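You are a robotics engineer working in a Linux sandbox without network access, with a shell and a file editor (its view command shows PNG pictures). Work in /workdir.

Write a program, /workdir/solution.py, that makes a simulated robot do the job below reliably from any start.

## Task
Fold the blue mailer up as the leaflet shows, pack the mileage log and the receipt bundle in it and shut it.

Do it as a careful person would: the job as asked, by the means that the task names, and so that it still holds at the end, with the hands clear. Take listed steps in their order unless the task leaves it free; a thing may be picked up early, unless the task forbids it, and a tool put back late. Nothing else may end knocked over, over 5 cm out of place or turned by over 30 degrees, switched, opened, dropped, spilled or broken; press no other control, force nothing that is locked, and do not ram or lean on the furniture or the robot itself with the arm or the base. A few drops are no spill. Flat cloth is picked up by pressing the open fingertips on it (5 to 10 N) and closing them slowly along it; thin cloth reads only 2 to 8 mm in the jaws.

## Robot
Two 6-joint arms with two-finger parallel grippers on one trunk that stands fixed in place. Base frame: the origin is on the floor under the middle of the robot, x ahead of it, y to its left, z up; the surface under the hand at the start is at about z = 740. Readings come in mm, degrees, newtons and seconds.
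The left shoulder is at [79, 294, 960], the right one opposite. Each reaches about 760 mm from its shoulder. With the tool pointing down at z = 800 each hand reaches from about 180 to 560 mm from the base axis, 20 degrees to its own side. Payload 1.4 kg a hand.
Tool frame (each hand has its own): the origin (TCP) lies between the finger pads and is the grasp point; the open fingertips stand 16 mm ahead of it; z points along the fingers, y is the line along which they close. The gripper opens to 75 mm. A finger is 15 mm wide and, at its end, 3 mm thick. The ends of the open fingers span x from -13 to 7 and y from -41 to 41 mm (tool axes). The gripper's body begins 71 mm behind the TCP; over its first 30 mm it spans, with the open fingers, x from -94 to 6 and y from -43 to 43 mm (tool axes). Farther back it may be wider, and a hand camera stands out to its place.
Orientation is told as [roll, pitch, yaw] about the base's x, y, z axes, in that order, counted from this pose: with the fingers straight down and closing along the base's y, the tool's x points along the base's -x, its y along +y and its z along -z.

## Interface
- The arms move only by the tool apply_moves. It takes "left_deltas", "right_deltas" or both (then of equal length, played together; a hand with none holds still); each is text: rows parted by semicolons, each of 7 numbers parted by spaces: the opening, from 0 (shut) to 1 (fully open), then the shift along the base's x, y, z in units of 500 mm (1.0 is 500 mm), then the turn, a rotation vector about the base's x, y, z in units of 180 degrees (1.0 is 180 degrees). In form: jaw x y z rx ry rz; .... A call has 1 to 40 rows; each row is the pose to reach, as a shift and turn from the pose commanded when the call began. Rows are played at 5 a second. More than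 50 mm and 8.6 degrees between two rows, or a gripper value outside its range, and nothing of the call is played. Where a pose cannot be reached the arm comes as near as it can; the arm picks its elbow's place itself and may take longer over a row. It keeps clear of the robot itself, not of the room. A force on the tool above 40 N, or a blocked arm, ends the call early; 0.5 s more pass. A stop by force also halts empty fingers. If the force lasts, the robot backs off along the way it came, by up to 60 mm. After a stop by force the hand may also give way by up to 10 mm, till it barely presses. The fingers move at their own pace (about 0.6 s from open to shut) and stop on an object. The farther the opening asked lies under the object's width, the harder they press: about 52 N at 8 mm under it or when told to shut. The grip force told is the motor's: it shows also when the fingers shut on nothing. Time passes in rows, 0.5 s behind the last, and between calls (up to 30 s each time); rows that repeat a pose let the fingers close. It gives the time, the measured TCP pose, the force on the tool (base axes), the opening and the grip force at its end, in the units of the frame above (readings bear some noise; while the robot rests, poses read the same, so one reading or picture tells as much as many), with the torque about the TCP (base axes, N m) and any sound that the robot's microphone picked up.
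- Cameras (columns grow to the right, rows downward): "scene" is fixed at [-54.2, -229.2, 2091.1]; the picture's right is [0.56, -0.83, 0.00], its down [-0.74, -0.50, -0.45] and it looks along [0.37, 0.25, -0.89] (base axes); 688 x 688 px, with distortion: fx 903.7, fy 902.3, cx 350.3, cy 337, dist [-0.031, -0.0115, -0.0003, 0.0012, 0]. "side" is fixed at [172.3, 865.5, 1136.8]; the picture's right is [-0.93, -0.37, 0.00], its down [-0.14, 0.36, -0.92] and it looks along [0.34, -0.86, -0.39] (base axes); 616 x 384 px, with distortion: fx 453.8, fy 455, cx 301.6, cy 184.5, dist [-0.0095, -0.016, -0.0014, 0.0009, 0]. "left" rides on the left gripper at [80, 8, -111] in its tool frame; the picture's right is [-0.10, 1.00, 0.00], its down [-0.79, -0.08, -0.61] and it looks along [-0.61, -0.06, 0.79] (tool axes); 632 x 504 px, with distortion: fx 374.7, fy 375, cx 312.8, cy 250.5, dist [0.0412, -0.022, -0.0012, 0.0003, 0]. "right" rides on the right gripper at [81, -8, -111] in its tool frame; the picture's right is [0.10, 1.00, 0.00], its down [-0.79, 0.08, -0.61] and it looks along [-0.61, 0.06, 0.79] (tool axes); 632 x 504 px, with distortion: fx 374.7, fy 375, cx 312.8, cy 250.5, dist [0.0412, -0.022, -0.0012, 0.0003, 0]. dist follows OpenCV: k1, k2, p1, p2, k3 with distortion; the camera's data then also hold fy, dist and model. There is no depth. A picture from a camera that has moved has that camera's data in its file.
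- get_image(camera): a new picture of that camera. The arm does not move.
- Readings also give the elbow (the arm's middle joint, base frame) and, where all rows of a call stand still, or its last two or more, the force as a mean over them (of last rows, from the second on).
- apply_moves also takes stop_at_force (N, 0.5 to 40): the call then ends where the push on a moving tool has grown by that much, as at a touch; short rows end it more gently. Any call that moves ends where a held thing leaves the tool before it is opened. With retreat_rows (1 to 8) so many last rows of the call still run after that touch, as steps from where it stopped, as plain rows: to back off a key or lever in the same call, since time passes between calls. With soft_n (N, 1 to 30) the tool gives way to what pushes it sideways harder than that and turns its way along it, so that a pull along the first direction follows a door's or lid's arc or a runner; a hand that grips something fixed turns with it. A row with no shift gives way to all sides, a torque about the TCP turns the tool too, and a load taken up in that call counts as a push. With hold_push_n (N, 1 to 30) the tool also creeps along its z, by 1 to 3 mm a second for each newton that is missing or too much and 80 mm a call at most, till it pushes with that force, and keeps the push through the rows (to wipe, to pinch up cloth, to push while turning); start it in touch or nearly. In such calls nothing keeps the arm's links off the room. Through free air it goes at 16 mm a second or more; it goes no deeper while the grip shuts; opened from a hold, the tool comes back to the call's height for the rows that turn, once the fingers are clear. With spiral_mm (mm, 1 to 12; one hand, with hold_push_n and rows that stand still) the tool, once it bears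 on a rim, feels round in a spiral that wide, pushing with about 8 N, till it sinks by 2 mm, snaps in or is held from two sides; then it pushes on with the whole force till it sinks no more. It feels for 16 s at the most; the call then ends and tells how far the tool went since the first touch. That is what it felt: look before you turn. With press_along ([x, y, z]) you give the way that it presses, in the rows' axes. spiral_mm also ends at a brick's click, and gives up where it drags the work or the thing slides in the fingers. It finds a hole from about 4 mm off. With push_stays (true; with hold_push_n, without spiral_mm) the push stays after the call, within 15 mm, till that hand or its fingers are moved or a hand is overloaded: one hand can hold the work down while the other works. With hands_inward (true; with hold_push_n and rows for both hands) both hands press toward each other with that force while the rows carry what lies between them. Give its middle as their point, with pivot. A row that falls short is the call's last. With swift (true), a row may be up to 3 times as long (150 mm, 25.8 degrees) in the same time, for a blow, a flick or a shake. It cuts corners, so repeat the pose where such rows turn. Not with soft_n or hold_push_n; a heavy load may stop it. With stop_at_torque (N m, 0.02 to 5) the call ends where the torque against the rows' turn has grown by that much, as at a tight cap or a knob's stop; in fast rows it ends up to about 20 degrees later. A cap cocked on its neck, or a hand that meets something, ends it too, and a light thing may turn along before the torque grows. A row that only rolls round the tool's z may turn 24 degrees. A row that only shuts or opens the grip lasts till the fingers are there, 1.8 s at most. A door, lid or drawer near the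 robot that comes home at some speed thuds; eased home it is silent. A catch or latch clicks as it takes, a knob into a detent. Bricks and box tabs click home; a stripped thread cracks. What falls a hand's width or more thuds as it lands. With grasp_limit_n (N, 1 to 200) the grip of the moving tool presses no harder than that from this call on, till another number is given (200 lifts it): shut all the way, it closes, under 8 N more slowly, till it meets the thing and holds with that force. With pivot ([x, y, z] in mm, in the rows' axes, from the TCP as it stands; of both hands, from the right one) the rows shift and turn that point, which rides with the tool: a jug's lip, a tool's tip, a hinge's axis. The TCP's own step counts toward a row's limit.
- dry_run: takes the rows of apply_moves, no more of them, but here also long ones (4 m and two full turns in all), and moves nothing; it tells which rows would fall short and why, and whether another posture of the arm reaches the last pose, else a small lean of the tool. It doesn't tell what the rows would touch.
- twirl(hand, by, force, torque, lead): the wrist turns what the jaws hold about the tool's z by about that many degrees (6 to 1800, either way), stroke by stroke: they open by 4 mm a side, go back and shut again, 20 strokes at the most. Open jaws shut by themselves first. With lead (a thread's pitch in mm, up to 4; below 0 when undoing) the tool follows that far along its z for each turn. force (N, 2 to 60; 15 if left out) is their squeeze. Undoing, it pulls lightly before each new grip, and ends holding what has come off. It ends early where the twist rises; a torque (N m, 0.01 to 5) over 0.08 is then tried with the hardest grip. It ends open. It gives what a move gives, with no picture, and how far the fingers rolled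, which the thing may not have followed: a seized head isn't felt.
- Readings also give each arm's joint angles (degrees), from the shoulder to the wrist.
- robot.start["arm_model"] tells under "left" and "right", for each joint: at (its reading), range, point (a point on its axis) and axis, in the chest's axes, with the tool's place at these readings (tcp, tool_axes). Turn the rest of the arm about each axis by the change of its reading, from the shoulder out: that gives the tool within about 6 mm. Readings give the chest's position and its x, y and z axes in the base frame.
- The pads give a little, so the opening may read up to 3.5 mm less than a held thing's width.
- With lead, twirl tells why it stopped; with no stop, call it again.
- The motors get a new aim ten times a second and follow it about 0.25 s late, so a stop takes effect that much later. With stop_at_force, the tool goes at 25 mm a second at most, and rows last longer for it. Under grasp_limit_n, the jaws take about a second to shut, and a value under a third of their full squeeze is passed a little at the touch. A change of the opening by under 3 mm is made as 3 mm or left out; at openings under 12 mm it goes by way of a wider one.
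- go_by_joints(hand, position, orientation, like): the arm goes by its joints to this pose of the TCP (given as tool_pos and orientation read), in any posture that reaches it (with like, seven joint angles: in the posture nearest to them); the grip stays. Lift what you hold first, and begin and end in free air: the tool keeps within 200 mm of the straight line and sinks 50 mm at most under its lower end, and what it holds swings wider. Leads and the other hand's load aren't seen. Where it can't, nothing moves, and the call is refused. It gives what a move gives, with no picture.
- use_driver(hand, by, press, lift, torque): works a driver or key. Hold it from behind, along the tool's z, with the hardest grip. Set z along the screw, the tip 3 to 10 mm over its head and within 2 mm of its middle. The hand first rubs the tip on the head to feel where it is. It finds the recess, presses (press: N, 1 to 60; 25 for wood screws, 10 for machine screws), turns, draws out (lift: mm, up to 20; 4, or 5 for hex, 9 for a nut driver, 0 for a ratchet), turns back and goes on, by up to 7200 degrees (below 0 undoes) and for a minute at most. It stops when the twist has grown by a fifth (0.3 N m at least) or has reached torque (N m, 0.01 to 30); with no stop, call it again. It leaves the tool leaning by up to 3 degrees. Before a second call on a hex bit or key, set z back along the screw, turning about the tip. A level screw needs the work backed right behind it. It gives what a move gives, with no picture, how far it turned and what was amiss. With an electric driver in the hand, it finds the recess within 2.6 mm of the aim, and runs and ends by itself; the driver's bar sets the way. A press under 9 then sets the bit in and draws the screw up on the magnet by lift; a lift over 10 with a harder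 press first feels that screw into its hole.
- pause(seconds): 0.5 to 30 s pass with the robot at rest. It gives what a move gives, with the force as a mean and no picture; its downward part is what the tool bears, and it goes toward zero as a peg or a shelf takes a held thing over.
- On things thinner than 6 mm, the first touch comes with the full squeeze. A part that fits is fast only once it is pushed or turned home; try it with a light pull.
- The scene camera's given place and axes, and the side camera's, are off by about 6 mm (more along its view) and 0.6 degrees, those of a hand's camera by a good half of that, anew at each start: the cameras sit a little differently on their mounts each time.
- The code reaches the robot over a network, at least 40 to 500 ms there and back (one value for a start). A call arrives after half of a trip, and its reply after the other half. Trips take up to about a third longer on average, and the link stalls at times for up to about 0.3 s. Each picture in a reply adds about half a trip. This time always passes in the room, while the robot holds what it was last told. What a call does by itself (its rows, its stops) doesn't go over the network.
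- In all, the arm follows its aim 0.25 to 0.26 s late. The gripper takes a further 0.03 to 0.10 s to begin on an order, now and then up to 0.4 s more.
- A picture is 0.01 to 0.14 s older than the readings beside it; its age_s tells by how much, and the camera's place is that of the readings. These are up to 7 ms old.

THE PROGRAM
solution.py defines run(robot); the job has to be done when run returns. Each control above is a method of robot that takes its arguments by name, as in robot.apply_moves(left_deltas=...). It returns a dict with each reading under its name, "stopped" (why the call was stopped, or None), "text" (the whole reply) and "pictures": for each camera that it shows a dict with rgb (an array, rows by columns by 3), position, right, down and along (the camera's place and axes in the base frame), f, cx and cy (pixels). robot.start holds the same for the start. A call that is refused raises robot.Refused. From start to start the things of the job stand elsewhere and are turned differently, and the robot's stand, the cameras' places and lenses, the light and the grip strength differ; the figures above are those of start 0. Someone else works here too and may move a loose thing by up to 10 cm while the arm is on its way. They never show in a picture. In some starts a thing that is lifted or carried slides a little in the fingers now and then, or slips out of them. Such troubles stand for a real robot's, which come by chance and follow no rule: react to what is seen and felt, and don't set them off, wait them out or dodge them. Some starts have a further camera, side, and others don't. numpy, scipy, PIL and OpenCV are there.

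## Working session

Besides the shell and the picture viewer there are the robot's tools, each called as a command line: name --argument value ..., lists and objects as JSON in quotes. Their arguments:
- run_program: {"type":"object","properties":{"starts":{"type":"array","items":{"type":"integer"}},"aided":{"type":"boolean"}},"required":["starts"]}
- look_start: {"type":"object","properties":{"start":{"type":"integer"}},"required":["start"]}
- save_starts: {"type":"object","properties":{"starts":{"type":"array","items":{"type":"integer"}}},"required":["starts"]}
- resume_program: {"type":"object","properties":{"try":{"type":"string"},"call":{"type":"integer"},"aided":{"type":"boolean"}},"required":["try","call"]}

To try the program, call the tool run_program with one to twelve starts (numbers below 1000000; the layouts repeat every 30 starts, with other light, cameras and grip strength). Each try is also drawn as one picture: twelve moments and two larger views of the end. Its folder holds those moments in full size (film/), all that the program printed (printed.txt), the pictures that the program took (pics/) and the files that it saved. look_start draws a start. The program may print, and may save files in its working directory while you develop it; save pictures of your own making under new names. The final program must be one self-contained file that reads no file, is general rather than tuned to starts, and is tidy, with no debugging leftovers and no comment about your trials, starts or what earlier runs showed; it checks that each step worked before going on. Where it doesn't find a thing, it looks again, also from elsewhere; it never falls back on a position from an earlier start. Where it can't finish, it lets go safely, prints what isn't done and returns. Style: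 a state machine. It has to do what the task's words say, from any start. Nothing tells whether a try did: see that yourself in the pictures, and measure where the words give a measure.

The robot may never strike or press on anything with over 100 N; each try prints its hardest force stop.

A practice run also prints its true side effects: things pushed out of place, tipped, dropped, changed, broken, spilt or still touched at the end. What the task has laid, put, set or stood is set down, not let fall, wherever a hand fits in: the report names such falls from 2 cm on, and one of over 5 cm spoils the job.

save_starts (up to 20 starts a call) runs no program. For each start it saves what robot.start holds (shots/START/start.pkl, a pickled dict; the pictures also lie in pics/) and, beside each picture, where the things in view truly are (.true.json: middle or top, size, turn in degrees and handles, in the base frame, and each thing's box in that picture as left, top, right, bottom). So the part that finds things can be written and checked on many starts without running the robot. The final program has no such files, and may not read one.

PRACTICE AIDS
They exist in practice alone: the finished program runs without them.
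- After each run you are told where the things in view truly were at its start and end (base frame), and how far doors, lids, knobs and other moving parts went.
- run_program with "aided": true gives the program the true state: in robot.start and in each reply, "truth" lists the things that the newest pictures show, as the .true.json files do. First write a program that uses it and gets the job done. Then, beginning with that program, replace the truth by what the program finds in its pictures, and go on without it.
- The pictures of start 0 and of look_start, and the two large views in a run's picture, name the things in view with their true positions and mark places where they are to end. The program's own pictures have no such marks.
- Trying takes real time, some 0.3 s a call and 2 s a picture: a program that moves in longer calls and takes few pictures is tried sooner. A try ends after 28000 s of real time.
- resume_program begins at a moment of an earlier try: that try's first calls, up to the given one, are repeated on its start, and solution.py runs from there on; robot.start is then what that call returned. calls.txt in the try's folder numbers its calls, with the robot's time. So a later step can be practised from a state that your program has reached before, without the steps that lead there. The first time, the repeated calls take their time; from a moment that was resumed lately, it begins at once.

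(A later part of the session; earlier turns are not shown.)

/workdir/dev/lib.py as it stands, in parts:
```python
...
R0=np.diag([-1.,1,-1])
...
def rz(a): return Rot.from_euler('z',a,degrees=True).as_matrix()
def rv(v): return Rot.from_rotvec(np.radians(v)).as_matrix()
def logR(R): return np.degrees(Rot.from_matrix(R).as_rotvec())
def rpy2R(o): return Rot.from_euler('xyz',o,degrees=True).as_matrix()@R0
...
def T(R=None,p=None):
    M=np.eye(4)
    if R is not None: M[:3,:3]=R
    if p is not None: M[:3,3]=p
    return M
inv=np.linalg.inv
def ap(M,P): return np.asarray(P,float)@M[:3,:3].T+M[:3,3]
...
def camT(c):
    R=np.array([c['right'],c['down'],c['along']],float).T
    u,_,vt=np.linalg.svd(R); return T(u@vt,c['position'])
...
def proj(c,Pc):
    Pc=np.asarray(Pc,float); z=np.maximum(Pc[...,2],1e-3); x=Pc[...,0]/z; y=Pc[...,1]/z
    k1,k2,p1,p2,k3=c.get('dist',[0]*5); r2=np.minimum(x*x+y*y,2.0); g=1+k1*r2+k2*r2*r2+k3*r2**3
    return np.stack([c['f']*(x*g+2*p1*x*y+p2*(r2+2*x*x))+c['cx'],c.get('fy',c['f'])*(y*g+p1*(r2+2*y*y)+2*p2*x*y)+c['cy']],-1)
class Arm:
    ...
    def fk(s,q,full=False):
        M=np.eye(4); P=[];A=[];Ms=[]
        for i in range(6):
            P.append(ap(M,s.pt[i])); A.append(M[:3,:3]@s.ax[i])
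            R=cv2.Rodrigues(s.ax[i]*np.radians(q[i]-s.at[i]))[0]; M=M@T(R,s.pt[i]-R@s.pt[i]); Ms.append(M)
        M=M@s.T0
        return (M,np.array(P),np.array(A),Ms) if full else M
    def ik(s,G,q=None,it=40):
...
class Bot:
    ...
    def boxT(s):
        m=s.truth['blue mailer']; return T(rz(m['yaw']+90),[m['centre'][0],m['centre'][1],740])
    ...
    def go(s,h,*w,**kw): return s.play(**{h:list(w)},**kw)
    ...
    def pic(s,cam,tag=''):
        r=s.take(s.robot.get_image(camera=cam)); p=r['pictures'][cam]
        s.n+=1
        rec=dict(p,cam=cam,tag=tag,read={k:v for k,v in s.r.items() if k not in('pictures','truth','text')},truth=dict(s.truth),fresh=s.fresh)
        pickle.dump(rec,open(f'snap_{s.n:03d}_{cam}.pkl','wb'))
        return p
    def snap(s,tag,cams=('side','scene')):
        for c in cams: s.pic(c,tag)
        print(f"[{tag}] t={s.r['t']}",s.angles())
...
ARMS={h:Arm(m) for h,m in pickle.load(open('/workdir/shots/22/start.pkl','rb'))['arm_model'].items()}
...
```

View /workdir/pics/v.png

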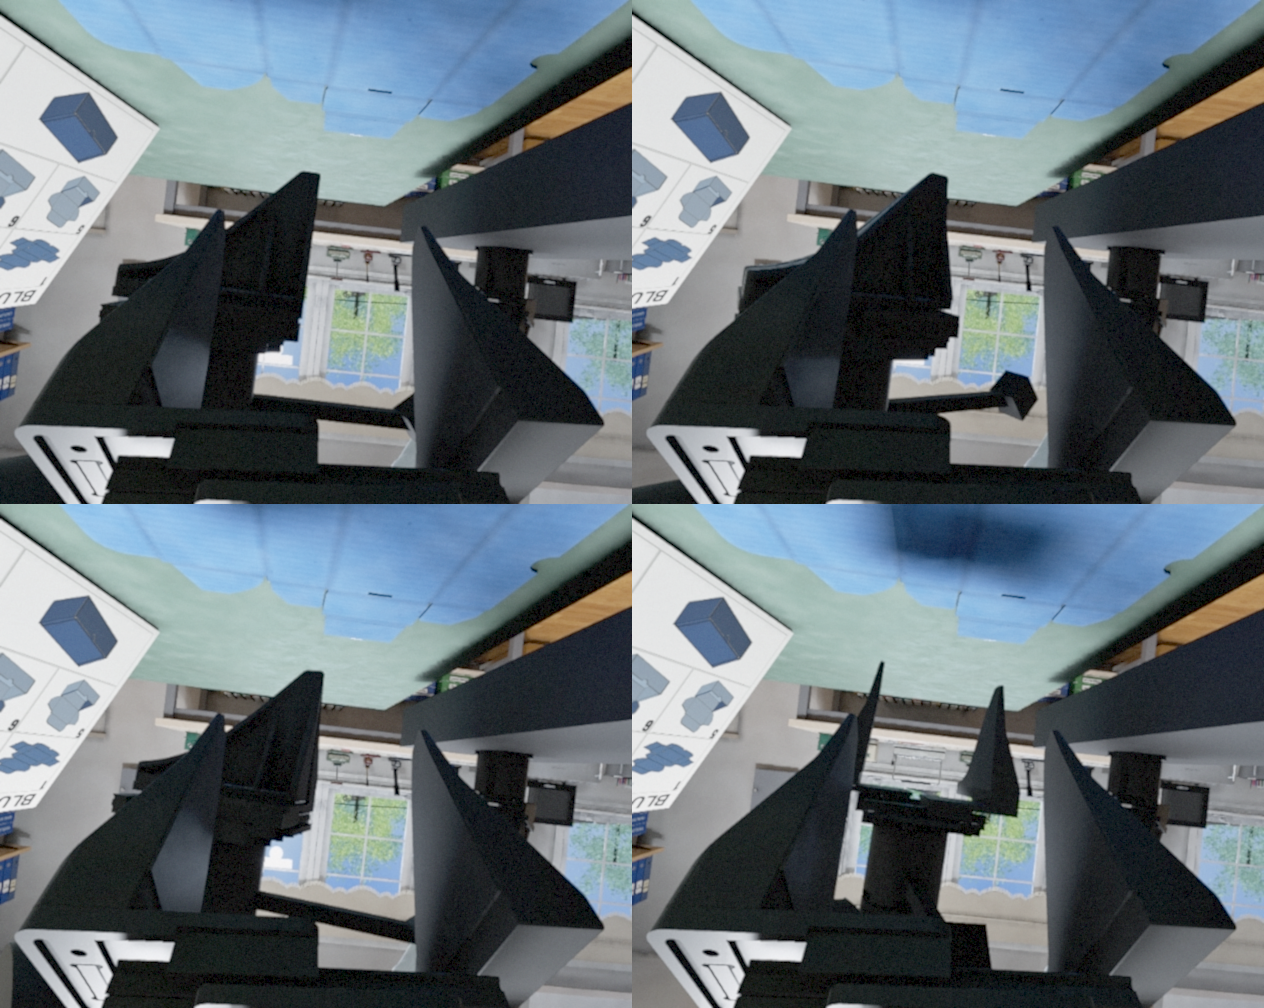

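```bash
cd /workdir; cat > dev/exp.py <<'E'
from lib import *
CAM={'left':np.array([80,8,-111.]),'right':np.array([81,-8,-111.])}
def poses(B,h,n,rng):
    a=ARMS[h]; out=[]; base=np.array([60,300 if h=='left' else -300])
    while len(out)<n:
        tip=ap(B,[rng.uniform(-70,90),rng.uniform(-170,170),rng.uniform(45,170)])
        az=np.degrees(np.arctan2(*(tip[:2]-base)[::-1]))
        lean=rng.uniform(0,45); d=rng.uniform(0,360)
        R=rv(lean*np.array([np.cos(np.radians(d)),np.sin(np.radians(d)),0]))@rz(az+rng.uniform(-105,105))@R0
        G=T(R,tip-R@[0,0,16]); q,e=a.ik(G,[az,30,90,60,90,0])
        if e>.2 or np.any(q<a.rng[:,0]+8) or np.any(q>a.rng[:,1]-8): continue
        pts=ap(G,[CAM[h],[-94,40,-60],[-94,-40,-60],[-44,0,-200]])
        if pts[:,2].min()<790 or pts[:,0].min()<190 or ap(inv(B),pts)[:,0].max()>200: continue
        ray=R@np.array([-.45,0,.9]); c=pts[0]; hit=ap(inv(B),c+ray*(740-c[2])/ray[2])
        if ray[2]>-.6 or not(-40<hit[0]<140 and abs(hit[1])<110): continue
        if h=='left' and pts[:,1].min()<-120 or h=='right' and pts[:,1].max()>250: continue
        out.append((q,G))
    seq=[out.pop(0)]
    while out:
        i=np.argmin([np.abs(q-seq[-1][0]).sum() for q,_ in out]); seq.append(out.pop(i))
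    return seq
def run(robot):
    b=Bot(robot); B=b.boxT(); rng=np.random.default_rng(1)
    home={h:b.cmd[h] for h in('left','right')}
    b.go('left',T(rz(30)@R0,[290,460,960]),step=45,rot=8); home['left']=b.cmd['left']
    b.snap('start')
    for h in('left','right'):
        q0=b.q(h); b.jaw[h]=1
        for i,(q,G) in enumerate(poses(B,h,26,rng)+[(ARMS[h].ik(home[h],q0)[0],home[h])]):
            qa=b.q(h); n=max(2,int(np.abs(q-qa).max()/5))
            W=[T(p=[0,0,40*np.sin(np.pi*s)])@ARMS[h].fk(qa+(q-qa)*s) for s in np.linspace(0,1,n+1)[1:-1]]
            b.go(h,*W,(G,None),step=45,rot=8,hold=2)
            if i==13: b.go(h,(None,0),hold=3)
            if i<26: b.pic(h,str(i))
    b.snap('end')
E
```

```text
(no output)
```

run_program --starts '[22]' --aided true

```text
start 22: the program ran to its end; ended at 151 s after 113 calls; force stops 0; side effects: none; picture: runs/016_start22/film.png
truly, at the start (base frame, mm): blue mailer middle [277.0, 63.0, 741.0], turned -90.0 degrees; mileage log middle [375.0, -273.0, 752.0], turned 90.0 degrees; blue mailer inside top [281.0, 63.0, 743.0], turned -90.0 degrees; receipt bundle middle [475.0, -280.0, 752.0], turned 81.0 degrees; blue mailer back wall middle [351.0, 63.0, 741.0], turned to -0.0 degrees (shut 90.0, open 0.0); blue mailer left back ear middle [350.0, 163.0, 741.0], turned to 0.0 degrees (shut 90.0, open 0.0); blue mailer left outer wall middle [277.0, 174.0, 741.0], turned to -0.0 degrees (shut 90.0, open 0.0); blue mailer lid middle [423.0, 62.0, 741.0], turned to -0.0 degrees (shut 90.0, open 0.0); blue mailer left lid wing middle [424.0, 154.0, 741.0], turned to 0.0 degrees (shut 90.0, open 0.0); blue mailer left wall top middle [277.0, 205.0, 741.0], turned to -0.0 degrees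 (shut 90.0, open 0.0); blue mailer front wall middle [203.0, 64.0, 741.0], turned to 0.0 degrees (shut 90.0, open 0.0); blue mailer left front ear middle [205.0, 164.0, 741.0], turned to -0.0 degrees (shut 90.0, open 0.0); blue mailer right back ear middle [348.0, -37.0, 741.0], turned to 0.0 degrees (shut 90.0, open 0.0); blue mailer left inner wall middle [278.0, 235.0, 741.0], turned to -0.0 degrees (shut 90.0, open 0.0); blue mailer right outer wall middle [276.0, -48.0, 741.0], turned to -0.0 degrees (shut 90.0, open 0.0); blue mailer right lid wing middle [422.0, -29.0, 741.0], turned to 0.0 degrees (shut 90.0, open 0.0)
truly, at the end (base frame, mm): blue mailer middle [277.0, 63.0, 741.0], turned -90.0 degrees; mileage log middle [375.0, -273.0, 752.0], turned 90.0 degrees; blue mailer inside top [281.0, 63.0, 743.0], turned -90.0 degrees; receipt bundle middle [475.0, -280.0, 752.0], turned 81.0 degrees; blue mailer left inner wall middle [278.0, 235.0, 741.0], turned to -0.0 degrees (shut 90.0, open 0.0); blue mailer left wall top middle [277.0, 205.0, 741.0], turned to -0.0 degrees (shut 90.0, open 0.0); blue mailer left outer wall middle [277.0, 174.0, 741.0], turned to -0.0 degrees (shut 90.0, open 0.0); blue mailer left back ear middle [350.0, 163.0, 741.0], turned to 0.0 degrees (shut 90.0, open 0.0); blue mailer left front ear middle [205.0, 164.0, 741.0], turned to -0.0 degrees (shut 90.0, open 0.0); blue mailer left lid wing middle [424.0, 154.0, 741.0], turned to 0.0 degrees (shut 90.0, open 0.0); records tray middle [425.0, -277.0, 745.0], turned 86.0 degrees; blue mailer back wall middle [351.0, 63.0, 741.0], turned to -0.0 degrees (shut 90.0, open 0.0)
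truly, parts that move: blue mailer back wall turns from 90 (shut) to 0 (open) degrees: -0 at the start, -0 to -0 on the way, -0 at the end; blue mailer left back ear turns from 90 (shut) to 0 (open) degrees: 0 at the start, 0 to 0 on the way, 0 at the end; blue mailer left outer wall turns from 90 (shut) to 0 (open) degrees: -0 at the start, -0 to -0 on the way, -0 at the end; blue mailer lid turns from 90 (shut) to 0 (open) degrees: -0 at the start, -0 to -0 on the way, -0 at the end; blue mailer left lid wing turns from 90 (shut) to 0 (open) degrees: 0 at the start, 0 to 0 on the way, 0 at the end; blue mailer left wall top turns from 90 (shut) to 0 (open) degrees: -0 at the start, -0 to -0 on the way, -0 at the end; blue mailer front wall turns from 90 (shut) to 0 (open) degrees: 0 at the start, 0 to 0 on the way, 0 at the end; blue mailer left front ear turns from 90 (shut) to 0 (open) degrees: -0 at the start, -0 to -0 on the way, -0 at the end
[start] t=2.5 box [277.0, 63.0, 741.0] yaw -90.0 tilt 0 
[end] t=150.7 box [277.0, 63.0, 741.0] yaw -90.0 tilt 0
```

```bash
cd /workdir; python3 dev/sheet.py -c left,right -s 3 40 -n 6 -w 260
```

```text
/workdir/runs/016_start22
```

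View /workdir/pics/v.png

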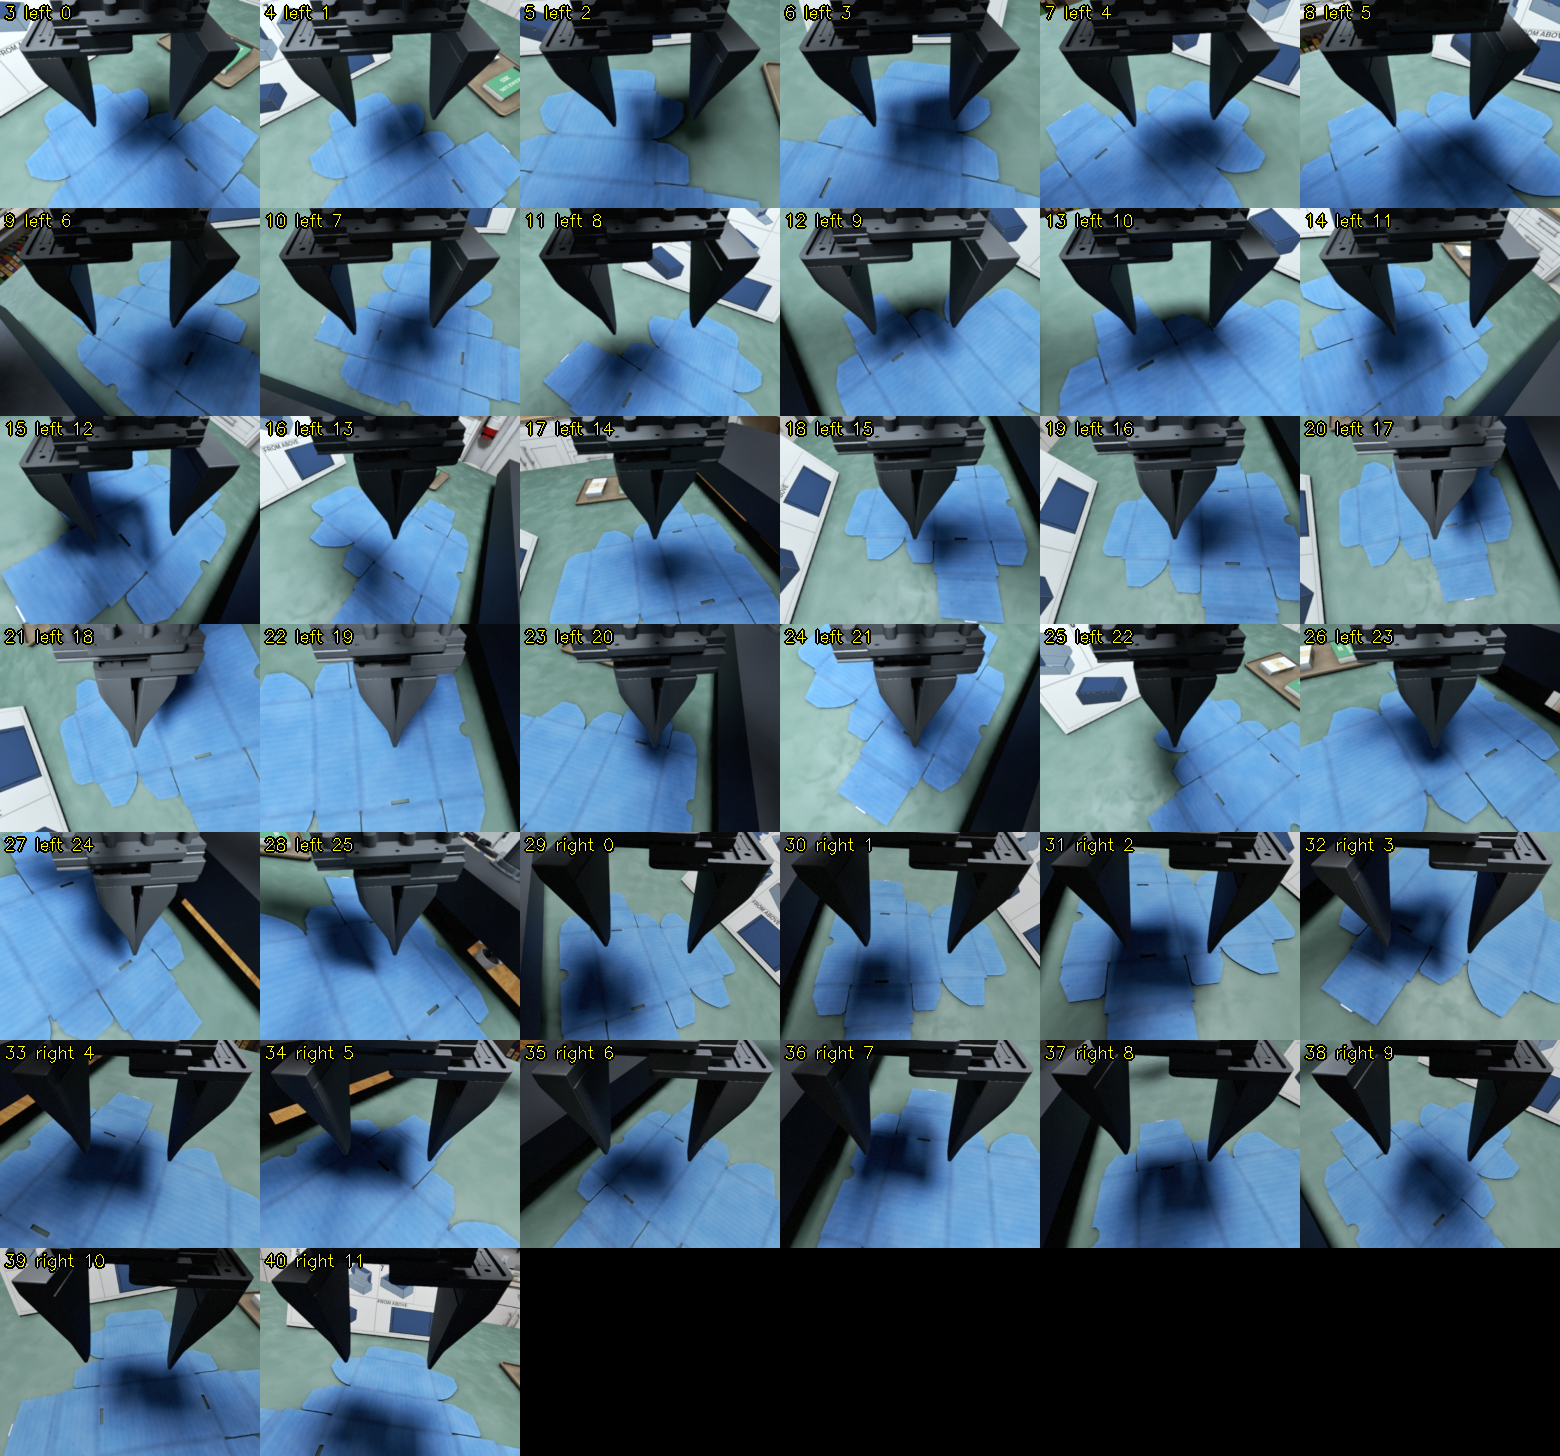

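```bash
cd /workdir; python3 - <<'E'
import pickle,glob,cv2,numpy as np
ims=[]
for n in (4,23,33):
    f=glob.glob(f'/workdir/runs/016_start22/snap_{n:03d}*')[0]
    p=pickle.load(open(f,'rb')); im=cv2.GaussianBlur(p['rgb'].astype(np.float32),(0,0),.8)
    R,G,B=im[...,0],im[...,1],im[...,2]
    a=(B-G)/(B+G+12); b=(B-R)/(B+R+12); c=(2*B-G-R)/(2*B+G+R+30)
    ims.append(np.hstack([p['rgb'][...,::-1]]+[cv2.applyColorMap(np.clip(128+x*350,0,255).astype(np.uint8),cv2.COLORMAP_TURBO) for x in(a,c)]))
cv2.imwrite('/workdir/pics/v.png',cv2.resize(np.vstack(ims),None,fx=.75,fy=.75,interpolation=cv2.INTER_AREA))
E
```

```text
(no output)
```

View /workdir/pics/v.png

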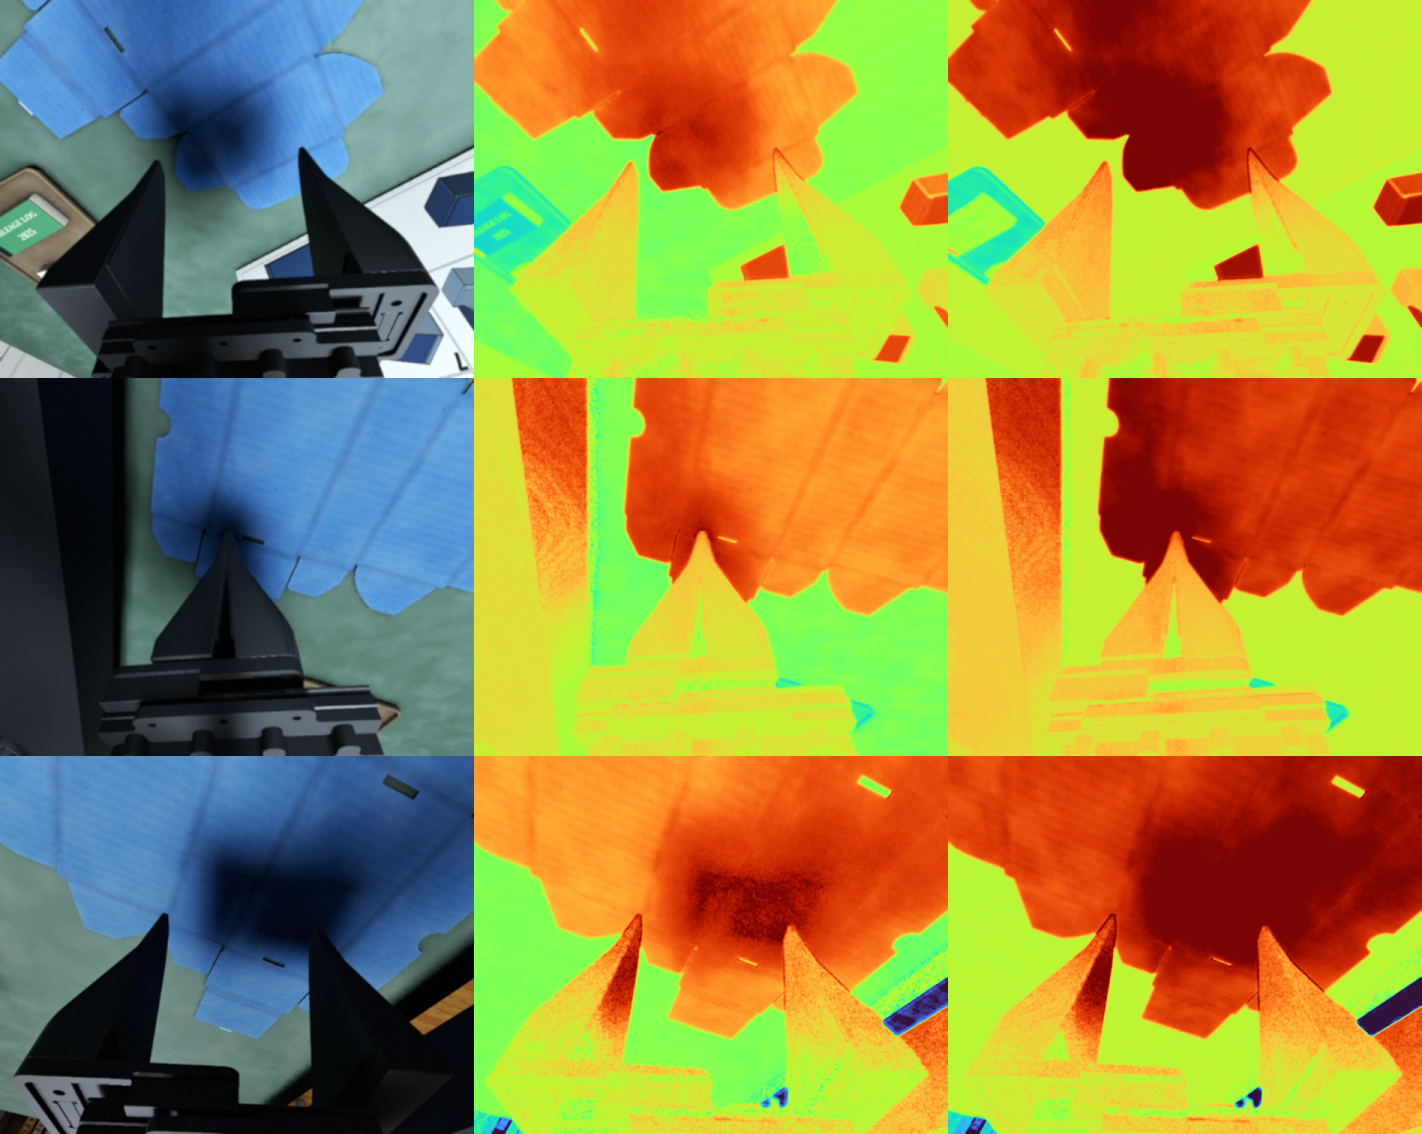

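```bash
cd /workdir; cat > dev/vis0.py <<'E'
from lib import *
half=[(-101.5,0),(-91.5,0)][:0]+[(-91.5,0),(-94.4,7.1),(-101.5,10),(-101.5,79.9),(-100.5,80),(-100.5,92),(-85,122),(-54,122),(-48.5,110),(-48.5,83.3),(-46.5,83.3),(-46.5,138.3),(-44,145.2),(-41,198.5),(41,198.5),(44,145.2),(46.5,138.3),(46.5,83.3),(48.5,83.3),(48.5,110),(54,122),(85,122),(100.5,92),(100.5,80),(101.5,72),(103,72),(110,92),(125,108),(145,117.5),(170,117.5),(186,72),(191,72),(191,68),(219,68),(234.5,61.5),(241,46),(241,0)]
OUT=np.array(half+[(x,-y) for x,y in half[::-1]],float)
def blueness(rgb):
    im=rgb.astype(np.float32); R,G,B=im[...,0],im[...,1],im[...,2]; s=2*B+G+R
    return cv2.GaussianBlur((2*B-G-R-.04*s)/(cv2.GaussianBlur(s,(0,0),3)+40),(0,0),.7)
def samples(poly,step=4):
    P=[];D=[]
    for a,b in zip(poly,np.roll(poly,-1,0)):
        L=np.linalg.norm(b-a)
        if L<3: continue
        n=max(1,int(L/step)); t=(np.arange(n)+.5)/n; P+=list(a+(b-a)*t[:,None]); D+=[(b-a)/L]*n
    return np.array(P),np.array(D)
def search(f,u,n,r):
    t=np.arange(-r-4,r+4.1,1.); tg=np.stack([-n[:,1],n[:,0]],1); prof=0
    for k in(-2,0,2):
        q=(u[:,None]+n[:,None]*t[:,None]+k*tg[:,None]).astype(np.float32)
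        prof=prof+cv2.remap(f,q[...,0],q[...,1],cv2.INTER_LINEAR,borderMode=cv2.BORDER_REPLICATE)/3
    e=(prof[:,2:-6]+prof[:,3:-5]-prof[:,5:-3]-prof[:,6:-2])/2; tt=t[4:-4]
    i=np.argmax(e*(1-.4*(tt/r)**2),1); j=np.clip(i,1,len(tt)-2); k=np.arange(len(u))
    a,b,c=e[k,j-1],e[k,j],e[k,j+1]; d=tt[j]+np.clip(.5*(a-c)/np.minimum(a-2*b+c,-1e-6),-1,1)
    return d,np.where(i==j,b,0),prof[k,j+8]
def fingers(cam,w):
    pts=[]
    for s in(-1,1):
        pts.append([(x,s*(w/2+y),z) for x,y,z in[(8,-2,18),(8,5,18),(-6,-2,18),(-6,5,18),(8,-2,-65),(8,28,-65),(-96,-2,-60),(-96,28,-60)]])
    pts.append([(x,y,z) for x in(8,-96) for y in(-62,62) for z in(-60,-80)])
    return pts
def selfmask(p):
    h=p['cam']; m=np.zeros(p['rgb'].shape[:2],np.uint8)
    if h not in('left','right'): return m
    M=inv(camT(p))@T(rpy2R(p['read'][h+'_orientation']),p['read'][h+'_tool_pos'])
    for P in fingers(h,p['read'][h+'_width']): cv2.fillConvexPoly(m,cv2.convexHull(proj(p,ap(M,P)).astype(np.int32)),1)
    return cv2.dilate(m,np.ones((17,17),np.uint8))
def fitcam(p,C,poly=OUT,prior=(15,3),radii=(45,30,20,12,8,5,4,3),draw=None):
    """C: camera in box frame"""
    f=blueness(p['rgb']); mask=selfmask(p); P,D=samples(poly); P=np.c_[P,0*P[:,0]+3]; N=np.c_[-D[:,1],D[:,0],0*D[:,0]]; D=np.c_[D,0*D[:,0]]
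    C0=C.copy(); H,W=f.shape
    for r in radii:
        Ci=inv(C); u=proj(p,ap(Ci,P)); tg=proj(p,ap(Ci,P+D))-u; n=np.stack([-tg[:,1],tg[:,0]],1); n/=np.linalg.norm(n,axis=1)[:,None]
        n*=np.sign(np.sum(n*(proj(p,ap(Ci,P+N))-u),1))[:,None]
        ok=(u[:,0]>5)&(u[:,0]<W-5)&(u[:,1]>5)&(u[:,1]<H-5)&(ap(Ci,P)[:,2]>30)
        d,e,o=search(f,u,n,r); v=u+n*d[:,None]; vi=np.clip(v,0,[W-1,H-1]).astype(int)
        ok&=(e>.06)&(o<.1)&(mask[vi[:,1],vi[:,0]]==0)
        for it in range(4):
            def res(C): return np.sum((proj(p,ap(inv(C),P[ok]))-v[ok])*n[ok],1)
            def pr(C): X=inv(C0)@C; return np.r_[X[:3,3]/prior[0],logR(X[:3,:3])/prior[1]]
            st=lambda x:C@T(rv(x[3:]),x[:3])
            r0=res(C); J=np.array([(res(st(np.eye(6)[i]*.01))-r0)/.01 for i in range(6)]).T; sg=max(.6,r/6)
            w=1/(1+(r0/sg)**2)/sg**2; Jp=np.diag([1/prior[0]]*3+[1/prior[1]]*3)
            A=J.T@(J*w[:,None])+Jp@Jp; C=st(-np.linalg.solve(A,J.T@(w*r0)+Jp@pr(C)))
    r0=res(C)
    if draw is not None:
        for x in v[ok]: cv2.circle(draw,tuple(np.round(x*8).astype(int)),10,(0,0,255),-1,shift=3)
        cv2.polylines(draw,[np.round(proj(p,ap(inv(C),P))*8).astype(np.int32)],True,(0,255,255),1,cv2.LINE_AA,shift=3)
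    return C,dict(n=ok.sum(),med=np.median(np.abs(r0)),cov=np.linalg.inv(A),P=P[ok],v=v[ok],nn=n[ok])
if __name__=='__main__':
    import glob
    from rect import rect,grid
    B=T(rz(-.3),[276.8,63.3,740]); out=[]; acc=0; ws=0
    for f in sorted(glob.glob('/workdir/runs/016_start22/snap_*')):
        p=pickle.load(open(f,'rb'))
        if p['cam'] not in('left','right'): continue
        C0=inv(B)@camT(p); C,i=fitcam(p,C0); X=inv(C0)@C
        print(f[-13:-4],i['n'],round(i['med'],2),X[:3,3],logR(X[:3,:3]),np.sqrt(np.diag(i['cov']))[:3]); out.append((f,C,i))
    pickle.dump(out,open('/workdir/dev/cal22.pkl','wb'))
E
cd dev; time python3 vis0.py
```

```text
_003_left 174 0.36 [ 7.4  3.7 -5. ] [ 2.6  2.1 -0.8] [0.5 0.5 0.1]
_004_left 171 0.39 [ 6.7  3.5 -5. ] [ 2.2  2.1 -0.8] [0.9 0.8 0.2]
_005_left 123 0.28 [5.2 7.8 0.6] [ 1.2  3.  -0.3] [0.4 0.5 0.2]
_006_left 108 0.26 [1.3 4.6 0.7] [ 0.8  3.1 -0. ] [1.1 0.4 0.2]
_007_left 159 0.28 [-4.1  3.5  2.7] [-0.3  3.6  0.1] [0.5 0.5 0.2]
_008_left 132 0.23 [-5.8  3.   4.5] [-0.8  3.3  0.1] [0.4 0.4 0.1]
_009_left 134 0.32 [-3.4  8.5  4.5] [-0.5  3.2 -0.6] [0.5 0.6 0.1]
_010_left 172 0.39 [-3.   7.3 -0.1] [ 0.7  3.6 -0.3] [0.7 0.7 0.2]
_011_left 176 0.35 [-2.9  3.3 -0.8] [ 0.9  3.5 -0.1] [0.6 0.5 0.2]
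_012_left 96 0.29 [-6.8  4.4 -1.9] [ 0.1  3.3 -0.6] [0.7 0.8 0.3]
_013_left 92 0.28 [-7.3  5.4  1.2] [-0.   3.5 -0.4] [0.7 1.  0.2]
_014_left 155 0.42 [ 1.7  6.8 -6.1] [ 2.6  3.3 -1.6] [0.5 0.5 0.1]
_015_left 110 0.27 [ 3.3  8.2 -8. ] [ 2.6  2.1 -2.1] [0.5 0.7 0.2]
_016_left 212 0.18 [ 1.8  5.2 -7.3] [ 2.6  1.3 -2.3] [0.3 0.4 0.1]
_017_left 148 0.21 [  2.8  -2.5 -10.2] [ 2.3  0.  -3.1] [0.6 0.6 0.3]
_018_left 200 0.31 [ 4.4  2.2 -7.1] [ 2.6 -0.2 -2. ] [0.3 0.4 0.1]
_019_left 162 0.28 [ 6.1  2.1 -7.9] [ 3.2  0.  -1.9] [0.3 0.5 0.1]
_020_left 202 0.28 [ 7.  -0.2 -7.2] [ 3.2  0.  -1.4] [0.4 0.6 0.2]
_021_left 132 0.22 [10.1 -2.4 -3.3] [ 3.  -0.4 -1. ] [0.7 0.7 0.2]
_022_left 60 0.14 [ 8.3 -1.4 -8.6] [ 3.1  0.7 -1.5] [0.9 0.5 0.2]
_023_left 101 0.32 [ 7.4  2.1 -9.4] [ 3.4  1.7 -1.4] [0.9 1.6 0.4]
_024_left 165 0.37 [ 4.1  7.  -8.8] [ 2.7  1.9 -1.4] [0.4 0.5 0.1]
_025_left 122 0.36 [-3.2 11.  -7.9] [ 3.   2.2 -1. ] [1.  0.8 0.6]
_026_left 135 0.29 [  0.9  -4.9 -10.8] [ 1.5 -0.3 -3.4] [0.2 0.4 0.1]
_027_left 71 0.37 [  6.3  -5.6 -10.8] [ 2.  -0.9 -3.2] [1.6 0.9 0.3]
_028_left 85 0.22 [  8.5  -0.8 -11.7] [ 2.1 -1.  -3.3] [1.2 0.7 0.3]
029_right 191 0.35 [ 5.1 -1.   4.2] [-1.1 -1.3 -1. ] [0.4 0.5 0.1]
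030_right 190 0.34 [2.6 2.1 4.8] [-0.2 -1.6 -1.4] [0.4 0.4 0.1]
031_right 123 0.36 [3.6 1.3 4.9] [-0.2 -1.7 -1.7] [0.2 0.4 0.1]
032_right 136 0.61 [-1.3  4.7  2.2] [ 1.  -1.9 -1.1] [0.3 0.5 0.1]
033_right 92 0.15 [1.4 0.5 3.7] [ 0.4 -1.9 -1.7] [1.4 0.5 0.2]
034_right 86 0.17 [-2.3  0.1  5.2] [ 0.6 -1.5 -1.4] [1.4 0.8 0.2]
035_right 134 0.38 [-1.4  3.9  6. ] [ 0.9 -1.8 -1.6] [1.3 0.7 0.2]
036_right 66 0.11 [ 5.3 -5.8  7.4] [-1.5 -2.6 -1.3] [1.7 1.5 0.6]
037_right 88 0.1 [ 2.7 -4.7  6. ] [-0.8 -1.1 -2. ] [1.2 0.8 0.3]
038_right 183 0.37 [ 6.5 -6.7  5.6] [-1.9 -1.  -1.3] [0.5 0.4 0.1]
039_right 128 0.23 [ -2.4 -12.    1.9] [-2.   1.1  0.4] [1.  0.3 0.2]
040_right 142 0.37 [ 1.8 -9.9  0.5] [-1.9  0.2  0.7] [0.9 0.3 0.2]
041_right 102 0.22 [ -3.8 -11.6  -2.2] [-1.   1.5  0.8] [0.7 0.8 0.4]
042_right 139 0.24 [ -1.3 -11.6  -2.7] [-1.   1.4  1.3] [0.5 0.4 0.2]
043_right 119 0.24 [  0.  -11.6  -1.1] [-1.7  0.9  0.6] [0.6 0.4 0.1]
044_right 156 0.42 [  5.  -12.7   0.8] [-2.5 -0.4 -0.2] [0.9 0.4 0.2]
045_right 176 0.31 [ 1.  -8.4  4.1] [-1.9 -0.4 -1.2] [0.5 0.4 0.1]
046_right 166 0.25 [ 2.5 -3.9  6. ] [-0.8 -1.1 -2. ] [0.3 0.3 0.1]
047_right 108 0.39 [ 2.7 -0.9  3.4] [-0.8 -1.4 -1. ] [0.4 1.1 0.4]
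048_right 99 0.24 [ 3.8 -4.2  4.7] [-0.8 -2.2 -1.6] [1.1 0.8 0.2]
049_right 130 0.31 [-0.8 -4.2  8.3] [-0.5 -1.3 -2.4] [0.3 0.3 0.2]
050_right 165 0.26 [-4.8  3.7  3. ] [ 1.9 -1.2 -1.7] [0.4 0.4 0.2]
051_right 201 0.25 [ 4.  -5.1  2.9] [-1.8 -1.1 -1.1] [0.3 0.3 0.1]
052_right 146 0.42 [  3.2 -13.3  -2.2] [-2.3  0.4 -0.3] [0.8 0.5 0.3]
053_right 134 0.34 [ 2.7 -7.8  2.9] [-1.9 -0.1 -0.4] [0.7 0.5 0.2]
054_right 135 0.51 [ -5.7 -14.2   0.3] [-1.6  1.7  0.3] [0.6 1.9 0.4]
real	0m1.934s
user	0m1.983s
sys	0m0.140s
```

```bash
cd /workdir/dev; cat > avg.py <<'E'
from vis0 import *
out=pickle.load(open('cal22.pkl','rb')); k=6; x0,x1,y0,y1=-110,250,-4,210
X,Y=np.meshgrid(np.arange(x0,x1,1/k),np.arange(y1,y0,-1/k)); acc=0; ws=0
for f,C,i in out:
    p=pickle.load(open(f,'rb')); im=p['rgb'].astype(np.float32); m=1-selfmask(p).astype(np.float32); m[:3]=0;m[-3:]=0;m[:,:3]=0;m[:,-3:]=0
    for s in(1,-1):
        P=np.stack([X,s*Y,0*X+3],-1); Pc=ap(inv(C),P); u=proj(p,Pc).astype(np.float32)
        I=cv2.remap(im,u[...,0],u[...,1],cv2.INTER_CUBIC); d=np.linalg.norm(Pc,axis=-1)
        w=cv2.remap(m,u[...,0],u[...,1],cv2.INTER_LINEAR)*(Pc[...,2]>50)*(C[2,3]/d)**8*(200/d)**4*(cv2.GaussianBlur(I.sum(-1),(0,0),30)/400)**2
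        acc=acc+I*w[...,None]; ws=ws+w
im=(acc/(ws[...,None]+1e-12)).clip(0,255).astype(np.uint8)[...,::-1].copy(); cv2.imwrite('/workdir/pics/avg.png',im); 
for x in range(-100,250,10):
    c=(x-x0)*k; cv2.line(im,(c,0),(c,8 if x%50 else 2000),(0,0,255),1); cv2.putText(im,str(x),(c-10,22),0,.4,(0,0,0),1)
for y in range(0,210,10):
    r=(y1-y)*k; cv2.line(im,(0,r),(8 if y%50 else 3000,r),(0,0,255),1); cv2.putText(im,str(y),(10,r+4),0,.4,(0,0,0),1)
for x,y in half: cv2.circle(im,(int((x-x0)*k),int((y1-y)*k)),2,(0,255,255),-1)
cv2.imwrite('/workdir/pics/v.png',im)
E
time python3 avg.py
```

```text
real	0m40.901s
user	0m40.343s
sys	0m3.532s
```

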